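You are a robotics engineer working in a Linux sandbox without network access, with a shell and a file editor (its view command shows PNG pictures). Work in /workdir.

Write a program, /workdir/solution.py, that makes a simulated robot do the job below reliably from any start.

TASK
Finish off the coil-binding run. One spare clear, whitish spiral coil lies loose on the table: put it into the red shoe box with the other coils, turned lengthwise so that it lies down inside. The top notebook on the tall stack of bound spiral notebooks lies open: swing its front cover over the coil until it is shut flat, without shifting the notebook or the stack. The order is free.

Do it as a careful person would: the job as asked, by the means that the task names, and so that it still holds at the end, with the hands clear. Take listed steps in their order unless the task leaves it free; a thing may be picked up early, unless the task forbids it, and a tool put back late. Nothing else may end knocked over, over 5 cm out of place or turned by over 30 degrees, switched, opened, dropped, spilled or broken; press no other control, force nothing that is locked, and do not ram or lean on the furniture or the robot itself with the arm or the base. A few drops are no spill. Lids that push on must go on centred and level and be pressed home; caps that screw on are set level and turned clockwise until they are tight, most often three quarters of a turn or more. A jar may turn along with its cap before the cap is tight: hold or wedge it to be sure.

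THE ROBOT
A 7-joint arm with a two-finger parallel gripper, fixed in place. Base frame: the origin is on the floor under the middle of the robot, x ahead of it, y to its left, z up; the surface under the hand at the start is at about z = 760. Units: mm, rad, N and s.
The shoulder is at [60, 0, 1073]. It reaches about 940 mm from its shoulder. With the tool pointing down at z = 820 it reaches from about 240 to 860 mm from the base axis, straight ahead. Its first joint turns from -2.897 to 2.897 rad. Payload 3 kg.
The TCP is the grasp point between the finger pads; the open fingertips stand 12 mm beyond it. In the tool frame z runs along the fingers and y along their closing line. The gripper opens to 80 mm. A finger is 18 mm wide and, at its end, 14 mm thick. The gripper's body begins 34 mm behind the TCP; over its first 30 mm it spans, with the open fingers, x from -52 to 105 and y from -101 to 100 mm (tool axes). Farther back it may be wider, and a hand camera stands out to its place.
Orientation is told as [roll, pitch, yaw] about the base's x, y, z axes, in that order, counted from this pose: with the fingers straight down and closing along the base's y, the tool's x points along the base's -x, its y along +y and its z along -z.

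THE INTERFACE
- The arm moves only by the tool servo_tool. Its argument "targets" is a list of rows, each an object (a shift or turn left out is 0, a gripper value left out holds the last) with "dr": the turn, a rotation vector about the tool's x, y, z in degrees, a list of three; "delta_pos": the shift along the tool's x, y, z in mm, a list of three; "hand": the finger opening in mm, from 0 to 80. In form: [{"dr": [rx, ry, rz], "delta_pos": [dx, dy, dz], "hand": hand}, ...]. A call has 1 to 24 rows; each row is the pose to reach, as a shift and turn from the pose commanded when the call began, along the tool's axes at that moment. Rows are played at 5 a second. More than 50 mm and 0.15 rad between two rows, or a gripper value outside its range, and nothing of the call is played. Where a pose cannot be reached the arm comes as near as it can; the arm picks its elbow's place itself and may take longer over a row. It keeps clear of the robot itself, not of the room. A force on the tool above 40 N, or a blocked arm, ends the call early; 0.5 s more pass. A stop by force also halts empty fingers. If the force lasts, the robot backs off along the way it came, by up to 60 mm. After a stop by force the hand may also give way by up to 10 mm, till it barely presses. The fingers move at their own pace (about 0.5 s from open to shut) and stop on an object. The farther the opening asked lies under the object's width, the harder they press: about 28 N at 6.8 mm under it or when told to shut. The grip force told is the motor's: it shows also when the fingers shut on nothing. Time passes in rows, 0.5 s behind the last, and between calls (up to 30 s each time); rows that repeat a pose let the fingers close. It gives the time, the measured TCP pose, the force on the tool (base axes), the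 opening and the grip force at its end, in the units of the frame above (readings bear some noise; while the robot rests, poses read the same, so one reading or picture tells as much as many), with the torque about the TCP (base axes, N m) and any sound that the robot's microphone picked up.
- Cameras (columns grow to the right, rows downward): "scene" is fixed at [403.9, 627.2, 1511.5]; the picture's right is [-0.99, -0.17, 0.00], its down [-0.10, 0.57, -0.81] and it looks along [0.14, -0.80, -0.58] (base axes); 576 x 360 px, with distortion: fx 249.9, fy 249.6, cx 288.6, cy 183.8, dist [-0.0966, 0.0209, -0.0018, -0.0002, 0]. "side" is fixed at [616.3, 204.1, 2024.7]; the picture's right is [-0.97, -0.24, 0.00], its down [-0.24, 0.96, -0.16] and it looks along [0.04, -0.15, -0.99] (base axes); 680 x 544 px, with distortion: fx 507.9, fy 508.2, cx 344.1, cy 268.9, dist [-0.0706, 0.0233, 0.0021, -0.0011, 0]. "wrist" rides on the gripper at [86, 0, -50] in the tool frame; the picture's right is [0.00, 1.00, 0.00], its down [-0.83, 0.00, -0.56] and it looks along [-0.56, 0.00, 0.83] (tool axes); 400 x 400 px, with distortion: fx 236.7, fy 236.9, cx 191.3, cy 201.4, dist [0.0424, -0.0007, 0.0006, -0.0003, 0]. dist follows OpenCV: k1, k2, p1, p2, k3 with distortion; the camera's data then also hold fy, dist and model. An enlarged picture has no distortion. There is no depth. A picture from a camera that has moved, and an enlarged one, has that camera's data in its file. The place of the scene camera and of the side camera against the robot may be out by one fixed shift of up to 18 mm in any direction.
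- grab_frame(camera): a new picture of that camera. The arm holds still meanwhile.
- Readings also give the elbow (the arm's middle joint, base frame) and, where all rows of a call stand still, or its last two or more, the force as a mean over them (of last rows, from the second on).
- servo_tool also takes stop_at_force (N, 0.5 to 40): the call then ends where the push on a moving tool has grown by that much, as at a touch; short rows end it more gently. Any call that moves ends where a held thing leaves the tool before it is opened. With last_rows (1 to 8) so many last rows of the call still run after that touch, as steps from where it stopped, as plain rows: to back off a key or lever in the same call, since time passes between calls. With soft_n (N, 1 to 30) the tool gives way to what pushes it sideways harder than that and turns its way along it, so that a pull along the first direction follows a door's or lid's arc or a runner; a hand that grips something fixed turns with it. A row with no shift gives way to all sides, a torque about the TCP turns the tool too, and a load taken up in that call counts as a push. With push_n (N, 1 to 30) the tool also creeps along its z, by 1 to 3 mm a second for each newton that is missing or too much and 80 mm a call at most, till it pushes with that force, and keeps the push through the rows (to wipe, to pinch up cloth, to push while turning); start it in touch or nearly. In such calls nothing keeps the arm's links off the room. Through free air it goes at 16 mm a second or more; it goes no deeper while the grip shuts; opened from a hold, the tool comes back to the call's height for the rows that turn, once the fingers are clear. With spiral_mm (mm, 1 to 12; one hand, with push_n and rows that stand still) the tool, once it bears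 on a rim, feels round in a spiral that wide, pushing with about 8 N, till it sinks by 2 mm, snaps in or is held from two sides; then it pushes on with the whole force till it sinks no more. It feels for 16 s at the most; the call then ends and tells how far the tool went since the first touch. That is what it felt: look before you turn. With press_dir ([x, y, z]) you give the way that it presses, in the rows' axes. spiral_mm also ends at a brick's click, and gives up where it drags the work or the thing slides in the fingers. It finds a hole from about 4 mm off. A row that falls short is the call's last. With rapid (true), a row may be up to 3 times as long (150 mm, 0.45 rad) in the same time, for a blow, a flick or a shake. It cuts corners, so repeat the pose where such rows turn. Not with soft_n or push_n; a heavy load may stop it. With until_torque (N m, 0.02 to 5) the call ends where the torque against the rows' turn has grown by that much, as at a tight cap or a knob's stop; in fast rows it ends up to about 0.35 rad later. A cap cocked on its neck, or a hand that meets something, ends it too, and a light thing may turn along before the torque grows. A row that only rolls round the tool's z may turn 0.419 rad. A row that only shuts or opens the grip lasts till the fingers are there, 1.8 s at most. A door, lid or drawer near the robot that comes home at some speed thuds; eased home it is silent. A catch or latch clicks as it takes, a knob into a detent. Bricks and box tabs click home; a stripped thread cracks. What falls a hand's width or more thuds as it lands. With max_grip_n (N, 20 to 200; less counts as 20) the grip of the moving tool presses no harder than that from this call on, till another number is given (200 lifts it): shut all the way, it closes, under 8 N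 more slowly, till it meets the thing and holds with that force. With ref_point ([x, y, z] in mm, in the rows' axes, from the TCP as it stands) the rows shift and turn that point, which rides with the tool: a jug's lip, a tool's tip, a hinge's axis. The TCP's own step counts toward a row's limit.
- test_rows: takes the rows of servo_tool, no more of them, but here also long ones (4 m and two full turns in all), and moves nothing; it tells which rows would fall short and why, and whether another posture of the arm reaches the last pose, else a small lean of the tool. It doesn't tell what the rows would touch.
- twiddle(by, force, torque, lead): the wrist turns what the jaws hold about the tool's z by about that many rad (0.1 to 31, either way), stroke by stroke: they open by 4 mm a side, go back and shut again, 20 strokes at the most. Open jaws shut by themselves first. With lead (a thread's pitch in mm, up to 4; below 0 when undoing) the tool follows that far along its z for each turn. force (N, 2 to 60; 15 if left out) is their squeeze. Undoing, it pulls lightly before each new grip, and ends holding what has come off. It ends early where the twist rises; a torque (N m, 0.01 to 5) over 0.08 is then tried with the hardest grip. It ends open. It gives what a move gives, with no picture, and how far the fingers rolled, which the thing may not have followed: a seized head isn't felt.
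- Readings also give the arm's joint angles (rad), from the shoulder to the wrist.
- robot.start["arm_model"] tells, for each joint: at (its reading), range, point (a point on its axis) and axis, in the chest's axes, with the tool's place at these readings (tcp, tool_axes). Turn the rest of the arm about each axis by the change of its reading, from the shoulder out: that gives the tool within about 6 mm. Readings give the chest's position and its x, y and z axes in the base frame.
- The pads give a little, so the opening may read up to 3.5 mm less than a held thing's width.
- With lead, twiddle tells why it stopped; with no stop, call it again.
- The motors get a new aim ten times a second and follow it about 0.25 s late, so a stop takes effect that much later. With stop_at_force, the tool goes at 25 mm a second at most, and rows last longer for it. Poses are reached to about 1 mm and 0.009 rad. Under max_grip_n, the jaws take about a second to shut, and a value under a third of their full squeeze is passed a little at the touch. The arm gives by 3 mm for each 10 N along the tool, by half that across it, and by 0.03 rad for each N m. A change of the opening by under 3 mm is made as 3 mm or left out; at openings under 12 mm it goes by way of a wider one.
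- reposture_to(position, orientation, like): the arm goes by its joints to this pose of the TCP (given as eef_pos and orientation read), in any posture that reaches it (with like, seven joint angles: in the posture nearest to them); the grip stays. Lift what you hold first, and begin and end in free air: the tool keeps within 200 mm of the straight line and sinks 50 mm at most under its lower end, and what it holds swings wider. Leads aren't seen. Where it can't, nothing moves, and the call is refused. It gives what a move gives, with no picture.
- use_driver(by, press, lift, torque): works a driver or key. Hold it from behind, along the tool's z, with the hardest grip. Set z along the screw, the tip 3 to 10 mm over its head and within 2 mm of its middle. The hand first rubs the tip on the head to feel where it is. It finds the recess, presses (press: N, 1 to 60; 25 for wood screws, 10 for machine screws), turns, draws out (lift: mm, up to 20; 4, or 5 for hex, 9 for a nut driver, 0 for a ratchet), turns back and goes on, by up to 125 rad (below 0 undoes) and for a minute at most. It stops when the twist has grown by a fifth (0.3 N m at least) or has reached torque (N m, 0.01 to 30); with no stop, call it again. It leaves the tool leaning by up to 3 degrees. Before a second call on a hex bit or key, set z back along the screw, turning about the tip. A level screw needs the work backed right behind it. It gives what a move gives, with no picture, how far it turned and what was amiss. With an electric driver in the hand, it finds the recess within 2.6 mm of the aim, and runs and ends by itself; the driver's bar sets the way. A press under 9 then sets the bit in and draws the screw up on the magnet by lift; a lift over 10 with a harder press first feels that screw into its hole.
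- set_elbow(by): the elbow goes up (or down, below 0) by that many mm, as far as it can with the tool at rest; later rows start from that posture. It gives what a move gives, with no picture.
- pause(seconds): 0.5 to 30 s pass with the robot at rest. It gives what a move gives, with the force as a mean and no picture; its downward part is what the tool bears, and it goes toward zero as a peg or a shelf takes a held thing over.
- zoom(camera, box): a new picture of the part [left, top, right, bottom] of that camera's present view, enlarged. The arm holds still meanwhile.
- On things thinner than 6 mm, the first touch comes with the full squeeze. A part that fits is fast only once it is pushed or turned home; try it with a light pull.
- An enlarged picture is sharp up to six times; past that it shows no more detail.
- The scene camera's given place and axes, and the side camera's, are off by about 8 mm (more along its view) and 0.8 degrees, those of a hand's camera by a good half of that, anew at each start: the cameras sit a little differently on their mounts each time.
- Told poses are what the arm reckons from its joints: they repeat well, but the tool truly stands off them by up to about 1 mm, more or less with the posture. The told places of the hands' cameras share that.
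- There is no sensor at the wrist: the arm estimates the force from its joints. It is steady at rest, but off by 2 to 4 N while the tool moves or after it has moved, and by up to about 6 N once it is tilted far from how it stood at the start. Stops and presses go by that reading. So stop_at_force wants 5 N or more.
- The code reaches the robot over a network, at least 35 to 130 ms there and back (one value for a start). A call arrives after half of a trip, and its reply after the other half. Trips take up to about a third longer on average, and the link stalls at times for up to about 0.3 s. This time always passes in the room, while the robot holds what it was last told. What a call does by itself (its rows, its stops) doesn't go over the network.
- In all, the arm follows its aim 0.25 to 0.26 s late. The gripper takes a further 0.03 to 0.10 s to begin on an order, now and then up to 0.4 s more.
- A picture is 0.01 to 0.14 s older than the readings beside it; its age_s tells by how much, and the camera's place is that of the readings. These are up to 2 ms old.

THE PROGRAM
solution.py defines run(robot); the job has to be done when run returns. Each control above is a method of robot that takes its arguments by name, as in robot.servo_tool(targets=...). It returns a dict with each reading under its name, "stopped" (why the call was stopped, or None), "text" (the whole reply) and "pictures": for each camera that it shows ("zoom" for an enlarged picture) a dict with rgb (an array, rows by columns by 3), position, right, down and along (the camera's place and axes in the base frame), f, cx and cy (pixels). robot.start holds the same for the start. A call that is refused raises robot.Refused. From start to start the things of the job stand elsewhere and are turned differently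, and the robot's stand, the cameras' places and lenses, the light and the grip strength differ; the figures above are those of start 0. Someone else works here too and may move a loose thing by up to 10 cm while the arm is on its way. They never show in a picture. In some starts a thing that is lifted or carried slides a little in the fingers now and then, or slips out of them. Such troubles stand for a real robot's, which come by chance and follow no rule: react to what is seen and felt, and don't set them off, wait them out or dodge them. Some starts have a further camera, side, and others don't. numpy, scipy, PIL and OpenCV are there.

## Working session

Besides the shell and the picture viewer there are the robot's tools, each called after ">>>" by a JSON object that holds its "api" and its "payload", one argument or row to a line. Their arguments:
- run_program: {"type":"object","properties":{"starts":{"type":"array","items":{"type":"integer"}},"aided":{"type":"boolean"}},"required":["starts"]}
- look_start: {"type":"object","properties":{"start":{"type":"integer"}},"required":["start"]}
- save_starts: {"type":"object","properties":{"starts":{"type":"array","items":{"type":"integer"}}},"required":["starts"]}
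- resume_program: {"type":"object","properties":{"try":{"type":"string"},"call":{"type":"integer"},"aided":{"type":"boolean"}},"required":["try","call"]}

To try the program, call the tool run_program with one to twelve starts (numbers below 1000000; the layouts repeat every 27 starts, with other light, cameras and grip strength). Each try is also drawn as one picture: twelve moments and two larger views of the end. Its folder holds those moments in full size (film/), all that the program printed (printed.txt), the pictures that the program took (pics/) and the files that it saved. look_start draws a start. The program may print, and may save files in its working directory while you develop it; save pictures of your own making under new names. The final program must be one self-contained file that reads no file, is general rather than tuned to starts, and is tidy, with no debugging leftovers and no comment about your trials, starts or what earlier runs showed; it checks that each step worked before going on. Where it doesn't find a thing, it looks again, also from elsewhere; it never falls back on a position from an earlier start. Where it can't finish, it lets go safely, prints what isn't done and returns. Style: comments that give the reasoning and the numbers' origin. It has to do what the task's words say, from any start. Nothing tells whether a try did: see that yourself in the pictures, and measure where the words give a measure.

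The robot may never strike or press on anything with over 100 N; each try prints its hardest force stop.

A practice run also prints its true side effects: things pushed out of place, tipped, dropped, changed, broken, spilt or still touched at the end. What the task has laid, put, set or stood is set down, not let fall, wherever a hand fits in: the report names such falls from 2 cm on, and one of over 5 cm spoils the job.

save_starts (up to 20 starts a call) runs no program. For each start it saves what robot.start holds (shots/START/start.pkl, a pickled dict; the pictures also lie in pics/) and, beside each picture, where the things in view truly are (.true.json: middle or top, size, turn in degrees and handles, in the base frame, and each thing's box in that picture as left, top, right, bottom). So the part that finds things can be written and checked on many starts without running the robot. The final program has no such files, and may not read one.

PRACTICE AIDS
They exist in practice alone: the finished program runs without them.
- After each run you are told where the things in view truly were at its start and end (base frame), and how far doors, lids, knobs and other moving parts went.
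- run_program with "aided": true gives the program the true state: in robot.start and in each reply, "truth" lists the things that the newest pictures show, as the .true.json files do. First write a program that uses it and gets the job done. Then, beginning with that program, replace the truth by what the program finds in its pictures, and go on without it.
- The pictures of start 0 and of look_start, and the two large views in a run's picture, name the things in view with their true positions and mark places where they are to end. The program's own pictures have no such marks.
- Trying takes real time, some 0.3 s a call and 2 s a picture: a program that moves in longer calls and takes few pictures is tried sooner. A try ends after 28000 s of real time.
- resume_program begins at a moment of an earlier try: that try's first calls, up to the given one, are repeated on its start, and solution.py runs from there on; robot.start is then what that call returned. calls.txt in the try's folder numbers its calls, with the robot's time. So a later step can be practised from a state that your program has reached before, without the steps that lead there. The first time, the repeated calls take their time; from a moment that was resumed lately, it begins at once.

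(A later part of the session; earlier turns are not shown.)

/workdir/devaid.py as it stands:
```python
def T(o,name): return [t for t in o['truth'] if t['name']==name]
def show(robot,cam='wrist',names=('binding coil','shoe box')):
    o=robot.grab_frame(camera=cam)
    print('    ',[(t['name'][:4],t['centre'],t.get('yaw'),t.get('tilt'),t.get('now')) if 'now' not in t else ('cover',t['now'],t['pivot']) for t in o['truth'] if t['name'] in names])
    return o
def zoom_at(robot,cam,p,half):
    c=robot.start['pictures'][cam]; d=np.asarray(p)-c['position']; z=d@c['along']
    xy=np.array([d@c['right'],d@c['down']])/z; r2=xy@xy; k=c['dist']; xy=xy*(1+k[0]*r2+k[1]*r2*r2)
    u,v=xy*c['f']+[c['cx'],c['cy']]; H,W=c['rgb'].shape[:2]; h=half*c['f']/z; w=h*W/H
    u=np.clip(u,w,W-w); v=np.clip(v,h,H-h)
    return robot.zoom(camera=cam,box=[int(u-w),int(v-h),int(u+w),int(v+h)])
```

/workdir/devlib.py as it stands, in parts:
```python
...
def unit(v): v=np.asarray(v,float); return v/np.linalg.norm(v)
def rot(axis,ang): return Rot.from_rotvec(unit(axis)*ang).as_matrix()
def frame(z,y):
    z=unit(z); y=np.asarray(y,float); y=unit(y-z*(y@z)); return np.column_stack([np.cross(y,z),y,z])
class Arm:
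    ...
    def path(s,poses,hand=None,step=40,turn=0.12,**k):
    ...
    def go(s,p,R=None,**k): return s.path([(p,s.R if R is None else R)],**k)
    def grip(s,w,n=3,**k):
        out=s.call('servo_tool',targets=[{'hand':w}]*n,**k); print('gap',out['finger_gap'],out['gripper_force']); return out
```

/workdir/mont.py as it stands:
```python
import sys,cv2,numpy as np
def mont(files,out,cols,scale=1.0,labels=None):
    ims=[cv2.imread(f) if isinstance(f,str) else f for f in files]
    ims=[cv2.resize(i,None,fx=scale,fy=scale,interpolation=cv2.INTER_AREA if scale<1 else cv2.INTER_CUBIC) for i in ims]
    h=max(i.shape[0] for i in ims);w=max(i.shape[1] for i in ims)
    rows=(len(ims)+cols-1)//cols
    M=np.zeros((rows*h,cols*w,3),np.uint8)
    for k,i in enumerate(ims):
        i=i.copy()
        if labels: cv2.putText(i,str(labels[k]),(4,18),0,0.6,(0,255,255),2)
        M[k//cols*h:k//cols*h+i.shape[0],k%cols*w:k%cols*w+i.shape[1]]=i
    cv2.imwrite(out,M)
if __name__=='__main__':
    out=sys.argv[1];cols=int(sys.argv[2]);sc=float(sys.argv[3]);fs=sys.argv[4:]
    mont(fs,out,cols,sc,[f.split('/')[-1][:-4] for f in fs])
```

View /workdir/v/d.png

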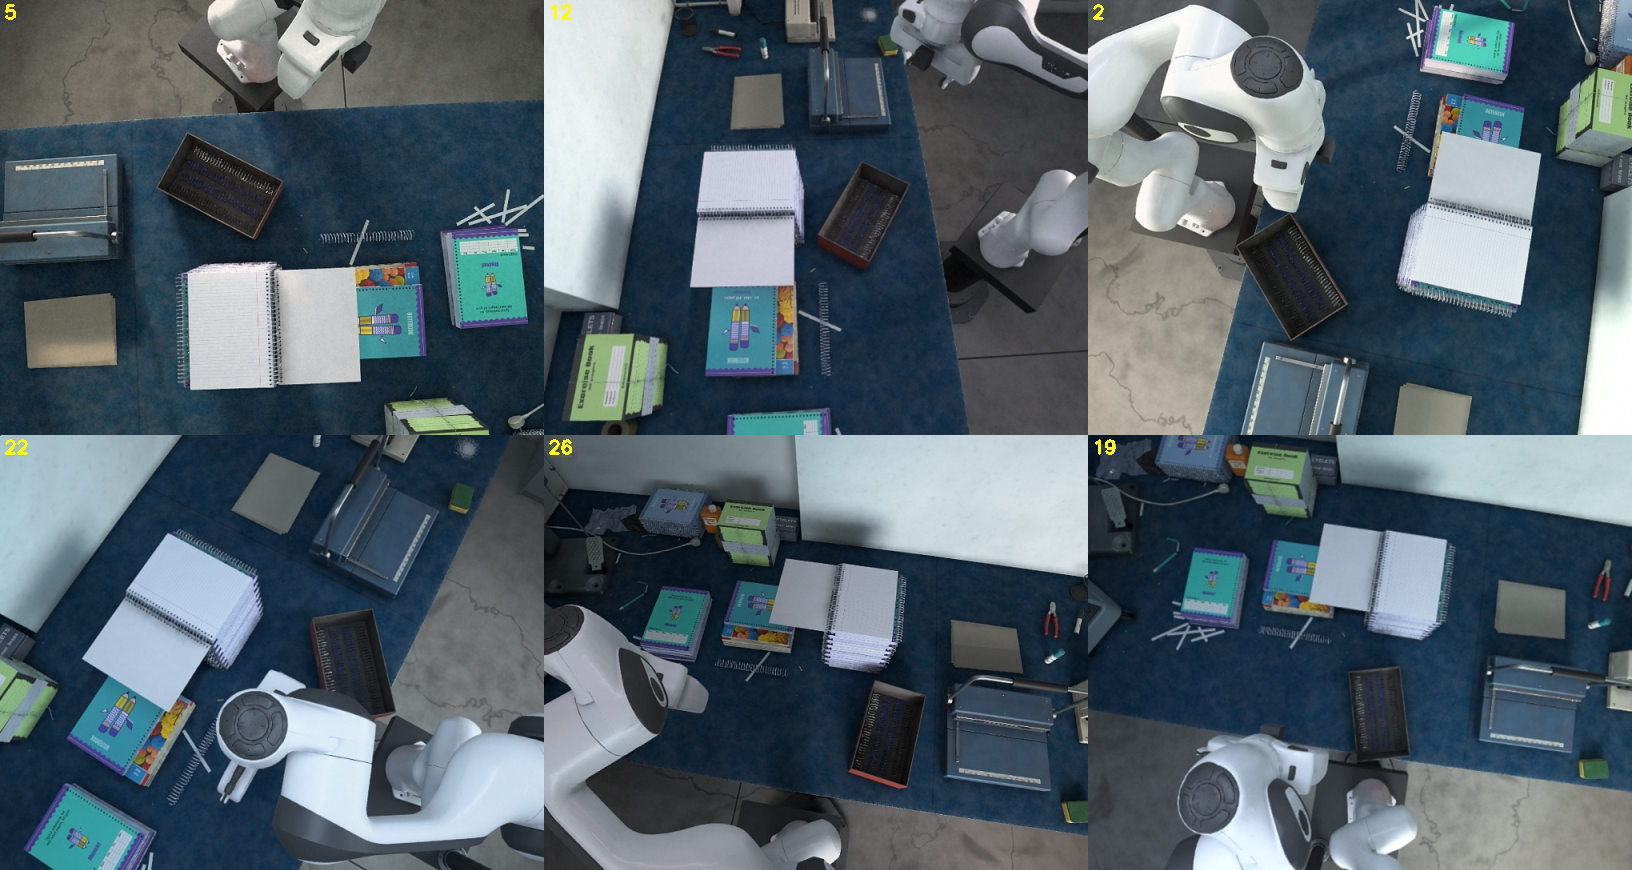

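View /workdir/runs/006_start2/film.png

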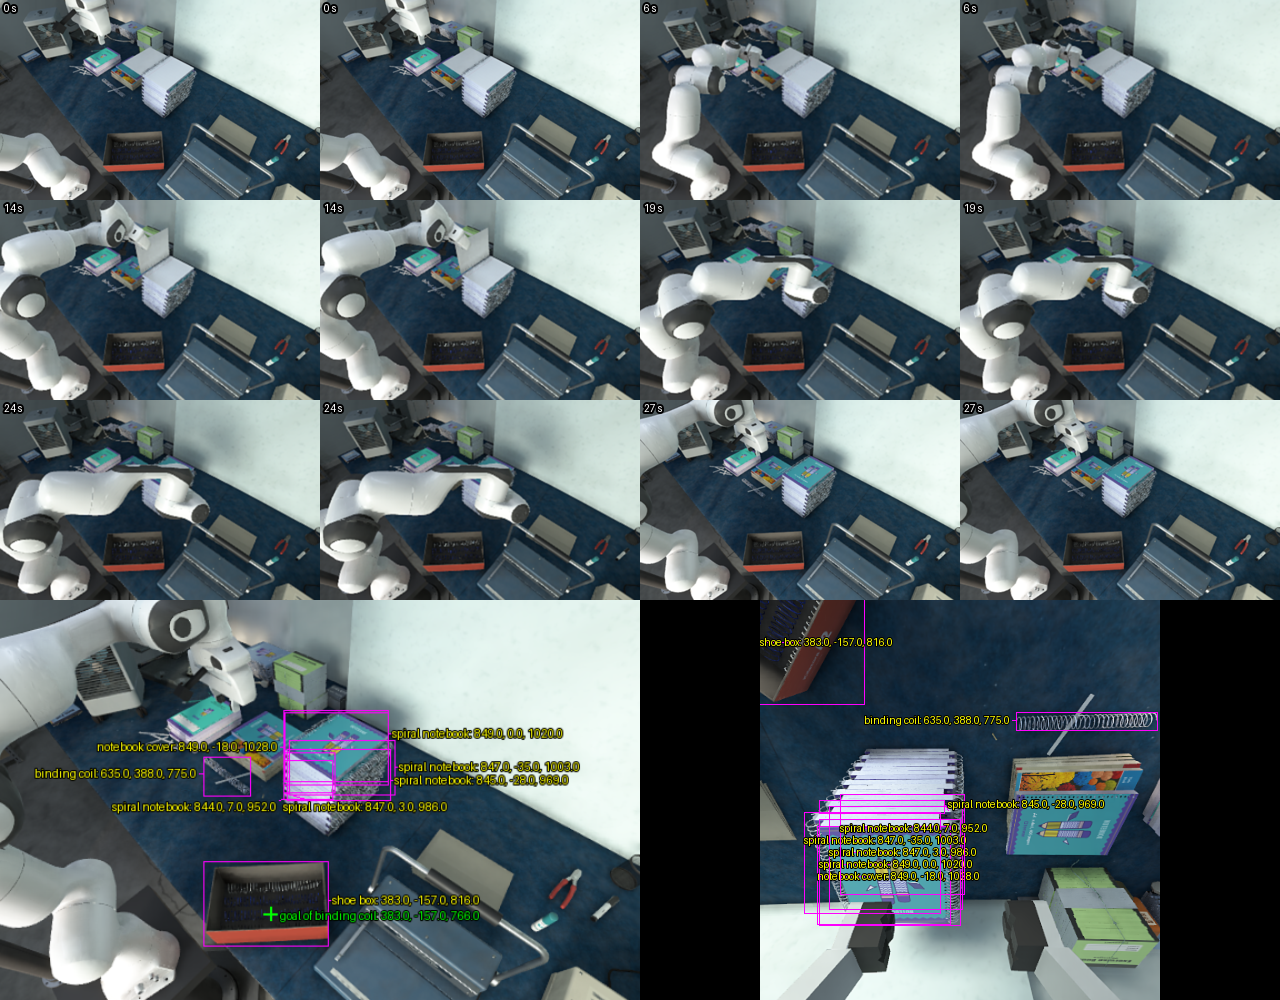

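```bash
cd /workdir; cat > e5.py <<'E'
Z=np.array([0,0,1.]); SH=np.array([60,0,0.])
def hdir(a): return np.array([np.cos(a),np.sin(a),0])
def azim(p): return np.arctan2(p[1],p[0]-60)
def wrap(a): return (a+np.pi)%(2*np.pi)-np.pi
def aim(cam,target,yaw,off=14):
    """tool pose with the camera at cam and target off degrees above the picture's middle"""
    l=unit(np.asarray(target,float)-cam); right=np.cross(Z,hdir(yaw)); right=unit(right-l*(right@l))
    z=rot(right,np.radians(34.2-off))@l
    R=frame(z,right); return cam-R@[86,0,-50],R
LOG=[]
def snap(a,tag,box=None):
    o=a.r.grab_frame(camera='wrist') if box is None else a.r.zoom(camera='wrist',box=box)
    pic=list(o['pictures'].values())[0]
    LOG.append(dict(tag=tag,pic=pic,p=a.p,R=a.R,gap=a.last['finger_gap'],truth=o['truth'],q=a.last['joint angles']))
    pickle.dump(LOG,open('log.pkl','wb'))
    for t in o['truth']:
        if t['name']=='binding coil' and (t['centre'][2]!=778 and True): KN['coil']=t
        if t['name']=='shoe box': KN['box']=t
        if t['name']=='notebook cover': KN['cover']=t
    c=KN.get('coil',{});b=KN.get('box',{})
    print('   #',tag,c.get('centre'),c.get('yaw'),'box',b.get('centre'),b.get('yaw'),'cov',KN.get('cover',{}).get('now'),'inhand',np.round(a.R.T@(np.array(c['centre'])-a.p),1) if a.last['finger_gap']<33 else '')
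    return o
KN={}
def run(robot):
    a=Arm(robot); rng=np.random.default_rng(int(abs(a.p[0])*10))
    for t in robot.start['truth']: KN[{'binding coil':'coil','shoe box':'box','notebook cover':'cover'}.get(t['name'],'x')]=t
    for k,v in robot.start['pictures'].items(): LOG.append(dict(tag='start_'+k,pic=v,p=a.p,R=a.R,gap=80,truth=robot.start['truth']))
    jit=lambda s:np.r_[rng.uniform(-s,s,2),0]
    for az in (40,0,-40):
        az=np.radians(az); a.go(SH+hdir(az*0.5)*380+Z*1340,frame(-Z,np.cross(Z,hdir(az)))); snap(a,'survey')
    c=KN['cover']; A=-unit(c['axis']); E=np.cross(Z,A); M=np.array(c['pivot']); O=M-137.5*A
    J=jit(12)
    for s,back,up in ((-1,330,330),(0,260,290),(1,330,330)):
        cam=M+J-A*back+E*(s*130+40)+Z*up
        a.go(*aim(cam,M+J+E*30,np.arctan2(A[1],A[0])-s*0.35,10)); snap(a,'book')
    RAD=210; beta=np.radians(30); W=44
    Rm=frame(A*np.sin(beta)-Z*np.cos(beta),E)
    def pose(phi,ky,out=0):
        f=np.radians(phi); r=E*np.cos(f)+Z*np.sin(f); n=-E*np.sin(f)+Z*np.cos(f)
        K=O+(RAD+out)*r-8*n
        R=rot(A,np.radians((phi-90)*60/90))@Rm
        return K-R@np.array([8,ky,-16]),R
    p,R=pose(0,8,60)
    a.path([(p+[0,0,120],R),(p,R)],hand=W)
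    a.go(*pose(0,8)); snap(a,'fork')
    a.path([pose(f,W/2*np.clip((95-f)/20,-1,1)) for f in range(0,131,5)]); snap(a,'swing')
    a.path([pose(f,-W/2) for f in np.arange(132.5,172.6,2.5)]); snap(a,'down')
    a.path([pose(173,-W/2,10),pose(175,-W/2,22),pose(175,-W/2,45)],step=5)
    a.go(a.p+Z*130,hand=80)
    for s,back,up in ((-1,330,330),(1,330,330)):
        cam=M+J-A*back+E*(s*130-100)+Z*up
        a.go(*aim(cam,M+J-E*100,np.arctan2(A[1],A[0])-s*0.35,10)); snap(a,'shut')
    B=np.array(KN['box']['centre'])+jit(30); B[2]=872; az=azim(B); tg=np.cross(Z,hdir(az))
    for s in (-1,1):
        a.go(*aim(B+Z*380+tg*s*70,B,az+s*0.5+0.3)); snap(a,'box')
    C=np.array(KN['coil']['centre'])+jit(20); az=azim(C); tg=np.cross(Z,hdir(az))
    for s in (-1,1):
        a.go(*aim(C+Z*380-hdir(az)*90+tg*s*60,C,az+s*0.5+0.3)); snap(a,'coil'); snap(a,'coilzoom',[70,20,310,260])
    for attempt in range(3):
        C=np.array(KN['coil']['centre']); d=hdir(np.radians(KN['coil']['yaw']+90))
        d=min((d,-d),key=lambda d:abs(wrap(np.arctan2(-d[1],-d[0])-azim(C)-0.785)))
        n=np.cross(Z,d); n*=np.sign(n@hdir(azim(C)))
        rho=np.radians(13); tau=np.radians(9)
        z=-Z*np.cos(rho)+n*np.sin(rho); R=frame(z,np.cross(z,d))@rot([0,1,0],tau); z=R[:,2]
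        G=C-d*102
        a.go(G-z*200,R,hand=48); snap(a,'hover1')
        a.go(G-z*70); snap(a,'hover2')
        if np.linalg.norm(np.array(KN['coil']['centre'])-C)>3: print('MOVED'); a.go(G-z*200); continue
        a.go(G-z*25); a.go(G+z*5,stop_at_force=6); print('touch',np.round(a.p-G,1),a.R.T@(G-a.p))
        a.go(G-z*9)
        a.grip(0,7,max_grip_n=20); snap(a,'gripped')
        a.go(a.p-z*40,step=20); a.go(a.p+Z*130-n*30); snap(a,'lifted')
        break
    held=np.array([102*np.cos(tau),0,9+102*np.sin(tau)])
    b=KN['box']; B=np.array(b['centre']); d=hdir(np.radians(b['yaw']+90))
    d=min((d,-d),key=lambda d:abs(wrap(np.arctan2(-d[1],-d[0])-azim(B)-0.785)))
    n=np.cross(Z,d); n*=-np.sign(n@hdir(azim(B-d*100)))
    rho=np.radians(24); z=-Z*np.cos(rho)+n*np.sin(rho); R=frame(z,np.cross(z,d))
    mid=(a.p+a.R@held+B)/2; mid[2]=945; mid-=A*max(0,(mid-O)@A+220)
    a.go(mid-a.R@held); a.go(mid-R@held,R); snap(a,'mid')
    for attempt in range(3):
        b=KN['box']; B=np.array(b['centre'])
        P=B-d*97+n*(89.5-41); P[2]=805; P=P-z*9
        a.go(np.r_[P[:2],1050],R); snap(a,'high')
        a.go(np.r_[P[:2],945],R); snap(a,'above')
        if np.linalg.norm(np.array(KN['box']['centre'])-B)<3: break
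        print('BOXMOVED')
    a.go(P+Z*50,step=25)
    a.go(P-Z*10,stop_at_force=6); o=snap(a,'in'); print('short by',a.p-P,[t['centre'] for t in T(o,'binding coil')][:1])
    a.grip(38,4); o=snap(a,'released'); print([(t['centre'],t['yaw']) for t in T(o,'binding coil')][:1])
    a.go(np.r_[a.p[:2],1000]); snap(a,'out')
    B[2]=872; az=azim(B); a.go(*aim(B+Z*350,B,az+0.6),hand=80); snap(a,'final'); snap(a,'finalzoom',[70,20,310,260])
E
cat devlib.py devaid.py e5.py > solution.py
```

```text
(no output)
```

>>> {"api": "run_program", "payload": {
  "starts": [0,12],
  "aided": true
}}

```text
start 0: the program ran to its end; ended at 75 s after 65 calls; force stops 0; side effects: none; picture: runs/007_start0/film.png
truly, at the start (base frame, mm): binding coil middle [635.0, 288.0, 775.0], turned -1.0 degrees; shoe box middle [529.0, -109.0, 816.0], turned -14.0 degrees; notebook cover middle [853.0, 108.0, 1012.0], turned to 180.0 degrees (shut 0.0, open 180.0)
truly, at the end (base frame, mm): binding coil middle [476.0, -98.0, 781.0], turned -12.0 degrees; shoe box middle [529.0, -109.0, 816.0], turned -14.0 degrees; notebook cover middle [849.0, -118.0, 1028.0], turned to -0.0 degrees (shut 0.0, open 180.0); spiral notebook middle [849.0, -100.0, 1020.0], turned -91.0 degrees; spiral notebook middle [847.0, -135.0, 1003.0], turned 89.0 degrees; spiral notebook middle [847.0, -97.0, 986.0], turned -91.0 degrees; spiral notebook middle [845.0, -128.0, 969.0], turned 89.0 degrees; spiral notebook middle [844.0, -93.0, 952.0], turned -91.0 degrees; spiral notebook middle [842.0, -129.0, 936.0], turned 89.0 degrees; spiral notebook middle [842.0, -93.0, 919.0], turned -91.0 degrees; spiral notebook middle [840.0, -126.0, 902.0], turned 89.0 degrees; spiral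 notebook middle [839.0, -90.0, 885.0], turned -91.0 degrees; binding coil middle [586.0, -127.0, 778.0], turned -14.0 degrees; binding coil middle [546.0, -110.0, 778.0], turned -14.0 degrees; spiral notebook middle [837.0, -123.0, 869.0], turned 89.0 degrees; binding coil middle [509.0, -107.0, 778.0], turned -14.0 degrees
truly, parts that move: notebook cover turns from 0 (shut) to 180 (open) degrees: 180 at the start, -0 to 180 on the way, -0 at the end
0 cov -0.0 inhand [100.1  -1.   24.7]
at [626.2 397.4 822.1] err [0.2 0.2 0.2] 0.0 q [0.279, 0.799, 0.443, 1.641, -0.826, 0.829, -0.354] F [0.7, 0.6, 0.2] t 56.0
at [596.5 397.  951.7] err [ 0.3 -0.9 -0.4] 0.006 q [0.211, 0.524, 0.553, 1.756, -0.661, 0.969, -0.449] F [0.6, 2.3, -0.5] t 57.4
   # lifted [598.0, 294.0, 943.0] -1.0 box [529.0, -109.0, 816.0] -14.0 cov -0.0 inhand [100.3  -1.3  24.9]
at [495.1 197.4 954.2] err [-0.1  0.4  0.2] 0.002 q [-0.07, -0.082, 0.539, 2.525, -0.37, 0.586, -0.766] F [1.0, 2.5, -1.1] t 59.2
at [530.1 189.1 968.8] err [0.5 0.2 1. ] 0.004 q [-0.127, 0.222, 0.454, 2.051, 0.138, 1.246, -1.059] F [0.2, 0.5, -1.0] t 61.0
   # mid [497.0, 94.0, 946.0] -14.0 box [529.0, -109.0, 816.0] -14.0 cov -0.0 inhand [100.4  -0.8  24.2]
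at [ 508.7   -3.5 1049.6] err [-0.3  0.5 -0.4] 0.003 q [-0.319, -0.023, 0.276, 2.105, 0.084, 1.471, -1.398] F [0.2, 1.4, 0.0] t 62.9
   # high [476.0, -99.0, 1028.0] -14.0 box [529.0, -109.0, 816.0] -14.0 cov -0.0 inhand [100.5  -0.9  23.6]
at [509.1  -4.1 945.5] err [ 0.1 -0.1  0.5] 0.003 q [-0.304, 0.117, 0.269, 2.227, 0.054, 1.213, -1.388] F [1.6, -0.9, 0.7] t 64.2
   # above [476.0, -99.0, 924.0] -14.0 box [529.0, -109.0, 816.0] -14.0 cov -0.0 inhand [100.   -0.4  23.7]
at [509.4  -3.6 863.9] err [0.4 0.4 0.7] 0.002 q [-0.358, 0.283, 0.321, 2.264, -0.007, 1.019, -1.351] F [1.4, -0.5, -0.3] t 65.7
STOP stopped in row 2: the force on the tool changed by as much as was asked; the commanded pose now lies on the row's line, as far along as the tool got
at [509.1  -4.3 814.8] err [ 0.1 -0.3 11.6] 0.004 q [-0.342, 0.398, 0.3, 2.258, -0.045, 0.916, -1.332] F [1.3, -0.3, 1.2] t 68.5
   # in [477.0, -100.0, 795.0] -14.0 box [529.0, -109.0, 816.0] -14.0 cov -0.0 inhand [100.6  -0.8  21.7]
short by [ 0.14102541 -0.26631089  1.57809088] [[477.0, -100.0, 795.0]]
gap 37.2 0.0
   # released [476.0, -98.0, 781.0] -12.0 box [529.0, -109.0, 816.0] -14.0 cov -0.0 inhand 
[([476.0, -98.0, 781.0], -12.0)]
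at [509.2  -4.5 998.7] err [-0.5 -0.1 -1.3] 0.004 q [-0.367, 0.037, 0.326, 2.176, 0.07, 1.34, -1.395] F [1.2, 0.0, -0.3] t 71.9
   # out [476.0, -98.0, 781.0] -12.0 box [529.0, -109.0, 816.0] -14.0 cov -0.0 inhand 
at [ 588.7  -86.3 1145.5] err [ 0.6 -0.3  0.1] 0.007 q [-0.346, 0.133, 0.264, 1.676, -0.183, 1.658, -0.433] F [1.6, 1.0, -0.4] t 74.3
   # final [476.0, -98.0, 781.0] -12.0 box [529.0, -109.0, 816.0] -14.0 cov -0.0 inhand 
   # finalzoom [476.0, -98.0, 781.0] -12.0 box [529.0, -109.0, 816.0] -14.0 cov -0.0 inhand

start 12: the program ran to its end; ended at 80 s after 65 calls; force stops 0; side effects: none; picture: runs/007_start12/film.png
truly, at the start (base frame, mm): binding coil middle [688.0, -281.0, 775.0], turned -46.0 degrees; shoe box middle [326.0, -431.0, 816.0], turned -77.0 degrees; notebook cover middle [715.0, -562.0, 1012.0], turned to 180.0 degrees (shut 0.0, open 180.0)
truly, at the end (base frame, mm): binding coil middle [312.0, -384.0, 780.0], turned -73.0 degrees; shoe box middle [326.0, -431.0, 816.0], turned -77.0 degrees; notebook cover middle [552.0, -718.0, 1028.0], turned to -0.0 degrees (shut 0.0, open 180.0); spiral notebook middle [565.0, -706.0, 1020.0], turned -136.0 degrees; spiral notebook middle [566.0, -703.0, 986.0], turned -136.0 degrees; spiral notebook middle [539.0, -730.0, 1003.0], turned 44.0 degrees; spiral notebook middle [542.0, -723.0, 969.0], turned 44.0 degrees; spiral notebook middle [567.0, -698.0, 952.0], turned -136.0 degrees; binding coil middle [334.0, -449.0, 778.0], turned -77.0 degrees; binding coil middle [338.0, -493.0, 778.0], turned -77.0 degrees; spiral notebook middle [540.0, -722.0, 936.0], turned 44.0 degrees; spiral notebook middle [565.0, -696.0, 919.0], turned -136.0 degrees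; binding coil middle [319.0, -412.0, 778.0], turned -77.0 degrees; binding coil middle [310.0, -376.0, 778.0], turned -81.0 degrees; spiral notebook middle [541.0, -718.0, 902.0], turned 44.0 degrees; spiral notebook middle [565.0, -692.0, 885.0], turned -136.0 degrees
truly, parts that move: notebook cover turns from 0 (shut) to 180 (open) degrees: 180 at the start, -0 to 180 on the way, -0 at the end
197.   821.8] err [-0.2  0.2  0. ] 0.0 q [-0.841, 1.056, 0.84, 1.457, -1.176, 1.056, -0.379] F [0.0, -1.7, -0.6] t 61.0
at [ 738.8 -176.1  952.3] err [ 0.2 -0.7  0.5] 0.002 q [-0.956, 0.822, 1.0, 1.587, -1.037, 1.183, -0.417] F [0.8, -0.7, 1.4] t 62.6
   # lifted [666.0, -249.0, 944.0] -46.0 box [326.0, -431.0, 816.0] -77.0 cov -0.0 inhand [100.5  -0.4  24.1]
at [ 537.4 -233.6  953.4] err [-0.2  0.7 -0.8] 0.0 q [-1.789, 0.414, 1.405, 2.306, -0.927, 0.831, -0.504] F [0.6, -0.1, 0.0] t 64.6
at [ 565.6 -295.4  968.2] err [ 0.7 -0.8  0.4] 0.006 q [-1.578, 0.806, 1.197, 1.756, -0.414, 1.347, -0.489] F [2.2, 0.2, 0.2] t 66.8
   # mid [465.0, -309.0, 945.0] -76.0 box [326.0, -431.0, 816.0] -77.0 cov -0.0 inhand [101.1  -0.2  24.8]
at [ 409.5 -364.4 1050.6] err [-0.9  1.1  0.6] 0.004 q [-2.15, 0.595, 1.48, 1.927, -0.312, 1.504, -0.737] F [0.3, 0.6, 1.1] t 68.5
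   # high [309.0, -377.0, 1028.0] -77.0 box [326.0, -431.0, 816.0] -77.0 cov -0.0 inhand [ 1.007e+02 -1.000e-01  2.500e+01]
at [ 411.2 -365.3  945.3] err [0.8 0.2 0.3] 0.005 q [-2.03, 0.709, 1.295, 2.03, -0.445, 1.307, -0.703] F [-0.4, 0.6, -1.7] t 69.9
   # above [311.0, -378.0, 923.0] -77.0 box [326.0, -431.0, 816.0] -77.0 cov -0.0 inhand [100.4  -0.2  24.9]
at [ 410.8 -365.5  862.7] err [ 0.4 -0.  -0.5] 0.0 q [-1.922, 0.815, 1.131, 2.054, -0.559, 1.171, -0.677] F [1.4, 2.0, 1.7] t 71.4
STOP stopped in row 2: the force on the tool changed by as much as was asked; the commanded pose now lies on the row's line, as far along as the tool got
at [ 410.5 -365.6  815.1] err [ 0.1 -0.1 11.9] 0.007 q [-1.854, 0.88, 1.028, 2.044, -0.607, 1.098, -0.675] F [2.5, -0.6, 1.6] t 74.4
   # in [310.0, -380.0, 797.0] -77.0 box [326.0, -431.0, 816.0] -77.0 cov -0.0 inhand [101.2   0.2  19.9]
short by [ 0.07276732 -0.11039233  1.87809088] [[310.0, -380.0, 797.0]]
gap 37.4 0.1
   # released [312.0, -384.0, 780.0] -73.0 box [326.0, -431.0, 816.0] -77.0 cov -0.0 inhand 
[([312.0, -384.0, 780.0], -73.0)]
at [ 410.1 -366.   997.9] err [-0.5  0.2 -2.1] 0.002 q [-2.093, 0.635, 1.384, 1.99, -0.36, 1.398, -0.737] F [0.3, 0.9, -1.1] t 77.7
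   # out [312.0, -384.0, 780.0] -73.0 box [326.0, -431.0, 816.0] -77.0 cov -0.0 inhand 
at [ 384.6 -456.5 1146.4] err [0.6 0.2 1. ] 0.002 q [-1.834, 0.417, 1.162, 1.548, -0.466, 1.772, -0.232] F [1.2, -0.9, -0.2] t 80.0
   # final [312.0, -384.0, 780.0] -73.0 box [326.0, -431.0, 816.0] -77.0 cov -0.0 inhand 
   # finalzoom [312.0, -384.0, 780.0] -73.0 box [326.0, -431.0, 816.0] -77.0 cov -0.0 inhand
```

```bash
cd /workdir; cat > quiet.py <<'E'
import builtins
def print(*a,**k):
    with open('log.txt','a') as f: builtins.print(*a,file=f)
E
sed -i 's/^    p,R=pose(0,8,60)/    a.call("set_elbow",by=200)\n    p,R=pose(0,8,60)/; s/^    B=np.array(KN\[.box.\]\[.centre.\])+jit(30)/    a.call("set_elbow",by=200)\n&/; s/^    for attempt in range(3):/    a.call("set_elbow",by=200)\n&/' e5.py; grep -n set_elbow e5.py; cat quiet.py devlib.py devaid.py e5.py > solution.py; ls runs/007_start0
```

```text
43:    a.call("set_elbow",by=200)
54:    a.call("set_elbow",by=200)
61:    a.call("set_elbow",by=200)
84:    a.call("set_elbow",by=200)
calls.txt
film
film.png
log.pkl
pics
printed.txt
solution.py
```

>>> {"api": "run_program", "payload": {
  "starts": [1,2,3,4,5,7,10,19],
  "aided": true
}}

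```text
start 1: the program ran to its end; ended at 82 s after 69 calls; force stops 0; side effects: none; picture: runs/008_start1/film.png
truly, at the start (base frame, mm): binding coil middle [635.0, 238.0, 775.0], turned -1.0 degrees; shoe box middle [413.0, -150.0, 816.0], turned -76.0 degrees; notebook cover middle [853.0, 58.0, 1012.0], turned to 180.0 degrees (shut 0.0, open 180.0)
truly, at the end (base frame, mm): binding coil middle [398.0, -98.0, 781.0], turned -71.0 degrees; shoe box middle [413.0, -150.0, 816.0], turned -76.0 degrees; notebook cover middle [849.0, -168.0, 1028.0], turned to -0.0 degrees (shut 0.0, open 180.0); binding coil middle [420.0, -165.0, 778.0], turned -76.0 degrees; binding coil middle [406.0, -133.0, 778.0], turned -76.0 degrees; binding coil middle [421.0, -196.0, 778.0], turned -76.0 degrees; binding coil middle [397.0, -96.0, 778.0], turned -81.0 degrees; spiral notebook middle [849.0, -150.0, 1020.0], turned -91.0 degrees; spiral notebook middle [847.0, -185.0, 1003.0], turned 89.0 degrees; spiral notebook middle [847.0, -147.0, 986.0], turned -91.0 degrees; spiral notebook middle [845.0, -178.0, 969.0], turned 89.0 degrees; spiral notebook middle [844.0, -143.0, 952.0], turned -91.0 degrees; spiral notebook middle [842.0, -179.0, 936.0], turned 89.0 degrees; spiral notebook middle [842.0, -143.0, 919.0], turned -91.0 degrees; spiral notebook middle [840.0, -176.0, 902.0], turned 89.0 degrees; spiral notebook middle [839.0, -140.0, 885.0], turned -91.0 degrees
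truly, parts that move: notebook cover turns from 0 (shut) to 180 (open) degrees: 180 at the start, -0 to 180 on the way, -0 at the end

start 2: the program ran to its end; ended at 87 s after 69 calls; force stops 0; side effects: none; picture: runs/008_start2/film.png
truly, at the start (base frame, mm): binding coil middle [635.0, 388.0, 775.0], turned -1.0 degrees; shoe box middle [383.0, -157.0, 816.0], turned -135.0 degrees; notebook cover middle [853.0, 208.0, 1012.0], turned to 180.0 degrees (shut 0.0, open 180.0)
truly, at the end (base frame, mm): binding coil middle [341.0, -194.0, 781.0], turned -127.0 degrees; shoe box middle [384.0, -157.0, 816.0], turned -135.0 degrees; notebook cover middle [849.0, -18.0, 1028.0], turned to -0.0 degrees (shut 0.0, open 180.0); binding coil middle [439.0, -106.0, 778.0], turned -135.0 degrees; binding coil middle [405.0, -131.0, 778.0], turned -135.0 degrees; binding coil middle [374.0, -171.0, 778.0], turned -135.0 degrees; binding coil middle [339.0, -197.0, 778.0], turned -135.0 degrees; spiral notebook middle [847.0, -35.0, 1003.0], turned 89.0 degrees; punch lever middle [600.0, -540.0, 1019.0], turned to -0.0 degrees (shut 0.0, open 62.0); spiral notebook middle [849.0, 0.0, 1020.0], turned -91.0 degrees; spiral notebook middle [845.0, -28.0, 969.0], turned 89.0 degrees
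truly, parts that move: notebook cover turns from 0 (shut) to 180 (open) degrees: 180 at the start, -0 to 180 on the way, -0 at the end; punch lever turns from 0 (shut) to 62 (open) degrees: -0 at the start, -0 to -0 on the way, -0 at the end; chad drawer slides from 0 (shut) to 120 (open) mm: 0 at the start, 0 to 0 on the way, 0 at the end

start 3: the program ran to its end; ended at 77 s after 69 calls; force stops 0; side effects: none; picture: runs/008_start3/film.png
truly, at the start (base frame, mm): binding coil middle [635.0, 338.0, 775.0], turned -1.0 degrees; shoe box middle [372.0, -24.0, 816.0], turned -71.0 degrees; notebook cover middle [853.0, 158.0, 1012.0], turned to 180.0 degrees (shut 0.0, open 180.0)
truly, at the end (base frame, mm): binding coil middle [351.0, 28.0, 779.0], turned -74.0 degrees; shoe box middle [372.0, -24.0, 816.0], turned -71.0 degrees; notebook cover middle [849.0, -68.0, 1028.0], turned to -0.0 degrees (shut 0.0, open 180.0); binding coil middle [356.0, -3.0, 778.0], turned -85.0 degrees; binding coil middle [359.0, -26.0, 778.0], turned -81.0 degrees; binding coil middle [377.0, -56.0, 778.0], turned -73.0 degrees; binding coil middle [391.0, -88.0, 778.0], turned -71.0 degrees; spiral notebook middle [849.0, -51.0, 1020.0], turned -91.0 degrees
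truly, parts that move: notebook cover turns from 0 (shut) to 180 (open) degrees: 180 at the start, -0 to 180 on the way, -0 at the end

start 4: the program ran to its end; ended at 82 s after 69 calls; force stops 0; side effects: none; picture: runs/008_start4/film.png
truly, at the start (base frame, mm): binding coil middle [635.0, 338.0, 775.0], turned -1.0 degrees; shoe box middle [398.0, -207.0, 816.0], turned -34.0 degrees; notebook cover middle [853.0, 158.0, 1012.0], turned to 180.0 degrees (shut 0.0, open 180.0)
truly, at the end (base frame, mm): binding coil middle [350.0, -179.0, 779.0], turned -37.0 degrees; shoe box middle [398.0, -207.0, 816.0], turned -34.0 degrees; notebook cover middle [849.0, -68.0, 1028.0], turned to -0.0 degrees (shut 0.0, open 180.0); binding coil middle [452.0, -247.0, 778.0], turned -35.0 degrees; binding coil middle [417.0, -228.0, 778.0], turned -39.0 degrees; binding coil middle [402.0, -225.0, 778.0], turned 141.0 degrees; binding coil middle [374.0, -202.0, 778.0], turned -49.0 degrees; spiral notebook middle [847.0, -85.0, 1003.0], turned 89.0 degrees; punch lever middle [600.0, -590.0, 1019.0], turned to -0.0 degrees (shut 0.0, open 62.0); spiral notebook middle [845.0, -78.0, 969.0], turned 89.0 degrees; spiral notebook middle [849.0, -51.0, 1020.0], turned -91.0 degrees; spiral notebook middle [847.0, -47.0, 986.0], turned -91.0 degrees; spiral notebook middle [842.0, -80.0, 936.0], turned 89.0 degrees
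truly, parts that move: notebook cover turns from 0 (shut) to 180 (open) degrees: 180 at the start, -0 to 180 on the way, -0 at the end; punch lever turns from 0 (shut) to 62 (open) degrees: -0 at the start, -0 to -0 on the way, -0 at the end

start 5: the program ran to its end; ended at 81 s after 69 calls; force stops 0; side effects: none; picture: runs/008_start5/film.png
truly, at the start (base frame, mm): binding coil middle [688.0, -210.0, 775.0], turned -46.0 degrees; shoe box middle [265.0, -394.0, 816.0], turned -76.0 degrees; notebook cover middle [715.0, -491.0, 1012.0], turned to 180.0 degrees (shut 0.0, open 180.0)
truly, at the end (base frame, mm): binding coil middle [246.0, -340.0, 779.0], turned -79.0 degrees; shoe box middle [265.0, -394.0, 816.0], turned -76.0 degrees; notebook cover middle [552.0, -649.0, 1028.0], turned to -0.0 degrees (shut 0.0, open 180.0); spiral notebook middle [564.0, -637.0, 1020.0], turned -136.0 degrees; spiral notebook middle [539.0, -659.0, 1003.0], turned 44.0 degrees; spiral notebook middle [565.0, -632.0, 986.0], turned -136.0 degrees; spiral notebook middle [542.0, -653.0, 969.0], turned 44.0 degrees; binding coil middle [276.0, -430.0, 778.0], turned -76.0 degrees; binding coil middle [279.0, -459.0, 778.0], turned -76.0 degrees; spiral notebook middle [567.0, -627.0, 952.0], turned -136.0 degrees; binding coil middle [255.0, -400.0, 778.0], turned -78.0 degrees; spiral notebook middle [539.0, -652.0, 936.0], turned 44.0 degrees; binding coil middle [248.0, -360.0, 778.0], turned -89.0 degrees; spiral notebook middle [565.0, -626.0, 919.0], turned -136.0 degrees; spiral notebook middle [541.0, -648.0, 902.0], turned 44.0 degrees; spiral notebook middle [565.0, -621.0, 885.0], turned -136.0 degrees
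truly, parts that move: notebook cover turns from 0 (shut) to 180 (open) degrees: 180 at the start, -0 to 180 on the way, -0 at the end; punch lever turns from 0 (shut) to 62 (open) degrees: -0 at the start, -0 to -0 on the way, -0 at the end

start 7: the program ran to its end; ended at 83 s after 69 calls; force stops 0; side effects: binding coil was let fall 2 cm into its place; picture: runs/008_start7/film.png
truly, at the start (base frame, mm): binding coil middle [635.0, 338.0, 775.0], turned -1.0 degrees; shoe box middle [368.0, -190.0, 816.0], turned -40.0 degrees; notebook cover middle [853.0, 158.0, 1012.0], turned to 180.0 degrees (shut 0.0, open 180.0)
truly, at the end (base frame, mm): binding coil middle [330.0, -161.0, 781.0], turned -39.0 degrees; shoe box middle [368.0, -190.0, 816.0], turned -40.0 degrees; notebook cover middle [849.0, -68.0, 1028.0], turned to -0.0 degrees (shut 0.0, open 180.0); binding coil middle [412.0, -231.0, 778.0], turned -40.0 degrees; binding coil middle [383.0, -199.0, 778.0], turned -40.0 degrees; binding coil middle [356.0, -185.0, 778.0], turned -41.0 degrees; binding coil middle [327.0, -158.0, 778.0], turned -46.0 degrees; spiral notebook middle [847.0, -85.0, 1003.0], turned 89.0 degrees
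truly, parts that move: notebook cover turns from 0 (shut) to 180 (open) degrees: 180 at the start, -0 to 180 on the way, -0 at the end; punch lever turns from 0 (shut) to 62 (open) degrees: -0 at the start, -0 to -0 on the way, -0 at the end

start 10: the program ran to its end; ended at 83 s after 69 calls; force stops 0; side effects: none; picture: runs/008_start10/film.png
truly, at the start (base frame, mm): binding coil middle [635.0, 238.0, 775.0], turned -1.0 degrees; shoe box middle [496.0, -97.0, 816.0], turned -83.0 degrees; notebook cover middle [853.0, 58.0, 1012.0], turned to 180.0 degrees (shut 0.0, open 180.0)
truly, at the end (base frame, mm): binding coil middle [487.0, -45.0, 780.0], turned -78.0 degrees; shoe box middle [496.0, -97.0, 816.0], turned -83.0 degrees; notebook cover middle [849.0, -168.0, 1028.0], turned to -0.0 degrees (shut 0.0, open 180.0); spiral notebook middle [849.0, -151.0, 1020.0], turned -91.0 degrees; spiral notebook middle [847.0, -147.0, 986.0], turned -91.0 degrees; spiral notebook middle [847.0, -185.0, 1003.0], turned 89.0 degrees; spiral notebook middle [844.0, -143.0, 952.0], turned -91.0 degrees; spiral notebook middle [845.0, -178.0, 969.0], turned 89.0 degrees; spiral notebook middle [842.0, -143.0, 919.0], turned -91.0 degrees; spiral notebook middle [842.0, -180.0, 936.0], turned 89.0 degrees; binding coil middle [491.0, -78.0, 778.0], turned -83.0 degrees; binding coil middle [501.0, -117.0, 778.0], turned -83.0 degrees; binding coil middle [486.0, -40.0, 778.0], turned -86.0 degrees; binding coil middle [501.0, -160.0, 778.0], turned -83.0 degrees; spiral notebook middle [839.0, -140.0, 885.0], turned -91.0 degrees; spiral notebook middle [840.0, -176.0, 902.0], turned 89.0 degrees
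truly, parts that move: notebook cover turns from 0 (shut) to 180 (open) degrees: 180 at the start, -0 to 180 on the way, -0 at the end

start 19: the program ran to its end; ended at 77 s after 69 calls; force stops 0; side effects: none; picture: runs/008_start19/film.png
truly, at the start (base frame, mm): binding coil middle [635.0, 388.0, 775.0], turned -1.0 degrees; shoe box middle [389.0, 23.0, 816.0], turned -76.0 degrees; notebook cover middle [853.0, 208.0, 1012.0], turned to 180.0 degrees (shut 0.0, open 180.0)
truly, at the end (base frame, mm): binding coil middle [373.0, 73.0, 780.0], turned -72.0 degrees; shoe box middle [389.0, 23.0, 816.0], turned -76.0 degrees; notebook cover middle [849.0, -18.0, 1028.0], turned to -0.0 degrees (shut 0.0, open 180.0); binding coil middle [381.0, 41.0, 778.0], turned -76.0 degrees; binding coil middle [373.0, 75.0, 778.0], turned -82.0 degrees; binding coil middle [396.0, 7.0, 778.0], turned -76.0 degrees; binding coil middle [401.0, -36.0, 778.0], turned -76.0 degrees; spiral notebook middle [849.0, 0.0, 1020.0], turned -91.0 degrees; spiral notebook middle [847.0, 3.0, 986.0], turned -91.0 degrees; spiral notebook middle [847.0, -35.0, 1003.0], turned 89.0 degrees
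truly, parts that move: notebook cover turns from 0 (shut) to 180 (open) degrees: 180 at the start, -0 to 180 on the way, -0 at the end
```

```bash
cd /workdir; for i in 1 2 3 4 5 7 10 19; do echo == $i; grep -h "touch\|short\|MOVED\|# in\|# lifted" runs/008_start$i/log.txt | cut -c1-140; done; grep -A1 -B1 "STOP" runs/008_start7/log.txt | cut -c1-160; grep -h "^at" runs/008_start*/log.txt | python3 -c "
import sys,re,numpy as np
for l in sys.stdin:
    e=np.array(re.search(r'err \[(.*?)\]',l).group(1).split(),float)
    if np.linalg.norm(e)>3 and not 7<e[2]<20: print(l.strip())"
```

```text
== 1
touch [-1.5  1.   6. ] [ 0.04101586 -0.12574669  6.26136148]
   # lifted [596.0, 245.0, 943.0] -1.0 box [413.0, -150.0, 816.0] -76.0 cov -0.0 inhand [100.8  -0.6  24.5]
   # in [396.0, -98.0, 794.0] -76.0 box [413.0, -150.0, 816.0] -76.0 cov -0.0 inhand [ 1.008e+02 -1.000e-01  2.250e+01]
short by [-0.27106001  0.52612684  1.17809088] [[396.0, -98.0, 794.0]]
== 2
touch [-2.1  1.1  6.7] [-0.03795887 -0.54035647  7.08293708]
   # lifted [596.0, 394.0, 943.0] -1.0 box [383.0, -157.0, 816.0] -135.0 cov -0.0 inhand [100.7   0.5  25.4]
   # in [341.0, -192.0, 802.0] -135.0 box [384.0, -157.0, 816.0] -135.0 cov -0.0 inhand [102.1   0.3  24.6]
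short by [ 0.21686497  0.09558052 11.77809088] [[341.0, -192.0, 802.0]]
== 3
touch [-1.9  1.5  6.7] [ 0.35694966 -0.36239289  7.10373507]
   # lifted [596.0, 344.0, 943.0] -1.0 box [372.0, -24.0, 816.0] -71.0 cov -0.0 inhand [100.8  -0.4  25.6]
   # in [350.0, 27.0, 797.0] -73.0 box [372.0, -24.0, 816.0] -71.0 cov -0.0 inhand [101.3   2.1  19.9]
short by [-0.01703083  0.12343156  1.37809088] [[350.0, 27.0, 797.0]]
== 4
touch [-0.9  1.2  7.2] [0.07926326 0.73839972 7.31714868]
   # lifted [595.0, 345.0, 938.0] -1.0 box [398.0, -207.0, 816.0] -34.0 cov -0.0 inhand [100.1  -0.   28.7]
   # in [349.0, -179.0, 797.0] -36.0 box [398.0, -207.0, 816.0] -34.0 cov -0.0 inhand [101.1   3.1  20.7]
short by [-0.168189    0.00949784  1.47809088] [[349.0, -179.0, 797.0]]
== 5
touch [-0.8  0.8  7.2] [-1.11324618  0.49980797  7.18760342]
   # lifted [665.0, -177.0, 944.0] -46.0 box [265.0, -394.0, 816.0] -76.0 cov -0.0 inhand [1.02e+02 1.00e-01 2.47e+01]
   # in [245.0, -340.0, 796.0] -77.0 box [265.0, -394.0, 816.0] -76.0 cov -0.0 inhand [102.8   2.7  22.2]
short by [-0.77106001  0.62612684  1.97809088] [[245.0, -340.0, 796.0]]
== 7
touch [-1.4  0.9  6.8] [-0.23355119  0.16434027  6.99295732]
   # lifted [596.0, 345.0, 942.0] -1.0 box [368.0, -190.0, 816.0] -40.0 cov -0.0 inhand [100.3  -0.5  26. ]
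   # in [326.0, -162.0, 805.0] -41.0 box [368.0, -190.0, 816.0] -40.0 cov -0.0 inhand [102.1   1.6  11.5]
short by [ 0.29855224 -0.82850258  1.47809088] [[326.0, -162.0, 805.0]]
== 10
touch [-1.8  1.1  6.8] [-0.01953129 -0.22664318  7.1134793 ]
   # lifted [596.0, 245.0, 943.0] -1.0 box [496.0, -97.0, 816.0] -83.0 cov -0.0 inhand [ 1.008e+02 -1.000e-01  2.440e+01]
   # in [485.0, -44.0, 797.0] -83.0 box [496.0, -97.0, 816.0] -83.0 cov -0.0 inhand [101.5   0.8  20.4]
short by [-0.0124321  -0.02647066  2.07809088] [[485.0, -44.0, 797.0]]
== 19
touch [-1.4  0.7  6.3] [-0.35262766  0.04266091  6.47924577]
   # lifted [596.0, 395.0, 944.0] -1.0 box [389.0, 23.0, 816.0] -76.0 cov -0.0 inhand [100.3  -0.7  25.2]
   # in [372.0, 75.0, 795.0] -76.0 box [389.0, 23.0, 816.0] -76.0 cov -0.0 inhand [101.2   0.3  22.6]
short by [0.22893999 0.22612684 2.27809088] [[372.0, 75.0, 795.0]]
at [632.  443.2 798.1] err [ 0.7 -0.8 -1. ] 0.002 q [0.593, 0.887, 0.136, 1.466, -0.538, 0.799, -0.476] F [-1.4, -0.4, 1.2] t 54.9
STOP stopped in row 1: the force on the tool changed by as much as was asked; the commanded pose now lies on the row's line, as far along as the tool got
at [635.4 440.9 781.8] err [-2.5  1.7 11.6] 0.003 q [0.593, 0.922, 0.131, 1.447, -0.541, 0.782, -0.476] F [-0.9, 0.1, 2.6] t 56.6
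--
at [394.9 -86.9 862.6] err [-1.1 -0.  -0.6] 0.004 q [-0.016, 0.024, -0.295, 2.628, 0.204, 0.892, -1.346] F [-0.5, -1.6, 1.2] t 73.8
STOP stopped in row 2: the force on the tool changed by as much as was asked; the commanded pose now lies on the row's line, as far along as the tool got
at [396.3 -87.7 814.7] err [ 0.3 -0.8 11.5] 0.001 q [-0.023, 0.178, -0.269, 2.613, 0.297, 0.77, -1.426] F [-3.4, -1.9, 3.6] t 76.7
at [ 420.1 -257.2  825. ] err [ 0.2  0.1 21.8] 0.005 q [-0.159, 0.267, -0.368, 2.485, -0.565, 0.59, 0.766] F [0.7, -0.9, -0.6] t 80.5
```

```bash
cd /workdir; tail -16 runs/008_start2/log.txt | cut -c1-170; cat > lv.py <<'E'
import pickle,sys,cv2,numpy as np
from mont import mont
L=pickle.load(open(sys.argv[1]+'/log.pkl','rb'))
tags=sys.argv[2].split(',') if len(sys.argv)>2 else None
L=[l for l in L if (tags is None and not l['tag'].startswith('start')) or (tags and l['tag'] in tags)]
mont([l['pic']['rgb'][:,:,::-1].copy() for l in L],'v/a.png',7 if tags is None else 4,0.7 if tags is None else 1,[l['tag'] for l in L])
E
python3 lv.py runs/008_start2
```

```text
   # high [339.0, -192.0, 1026.0] -135.0 box [383.0, -157.0, 816.0] -135.0 cov -0.0 inhand [101.5   0.   25.7]
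at [ 420.8 -256.9  945.2] err [0.9 0.4 0.2] 0.005 q [-0.134, -0.047, -0.363, 2.471, -0.538, 0.911, 0.667] F [2.1, 0.1, 1.9] t 76.4
   # above [342.0, -193.0, 921.0] -135.0 box [383.0, -157.0, 816.0] -135.0 cov -0.0 inhand [101.    0.   25.9]
at [ 419.4 -256.8  862.8] err [-0.5  0.5 -0.4] 0.002 q [-0.15, 0.157, -0.37, 2.496, -0.562, 0.689, 0.738] F [0.6, -0.8, 1.5] t 78.0
STOP stopped in row 2: the force on the tool changed by as much as was asked; the commanded pose now lies on the row's line, as far along as the tool got
at [ 420.1 -257.2  825. ] err [ 0.2  0.1 21.8] 0.005 q [-0.159, 0.267, -0.368, 2.485, -0.565, 0.59, 0.766] F [0.7, -0.9, -0.6] t 80.5
   # in [341.0, -192.0, 802.0] -135.0 box [384.0, -157.0, 816.0] -135.0 cov -0.0 inhand [102.1   0.3  24.6]
short by [ 0.21686497  0.09558052 11.77809088] [[341.0, -192.0, 802.0]]
gap 37.8 0.1
   # released [341.0, -194.0, 781.0] -127.0 box [384.0, -157.0, 816.0] -135.0 cov -0.0 inhand 
[([341.0, -194.0, 781.0], -127.0)]
at [ 420.1 -257.3  999.2] err [-0.2 -0.2 -0.8] 0.002 q [-0.133, -0.155, -0.347, 2.429, -0.518, 1.054, 0.616] F [0.1, -1.3, -0.7] t 84.1
   # out [341.0, -194.0, 781.0] -127.0 box [384.0, -157.0, 816.0] -135.0 cov -0.0 inhand 
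at [ 447.2 -146.5 1146.3] err [1.4 1.2 0.9] 0.006 q [0.063, -0.258, -0.316, 2.103, -0.206, 1.62, -0.356] F [1.8, -2.0, -1.3] t 86.7
   # final [341.0, -194.0, 781.0] -127.0 box [384.0, -157.0, 816.0] -135.0 cov -0.0 inhand 
   # finalzoom [341.0, -194.0, 781.0] -127.0 box [384.0, -157.0, 816.0] -135.0 cov -0.0 inhand 
```

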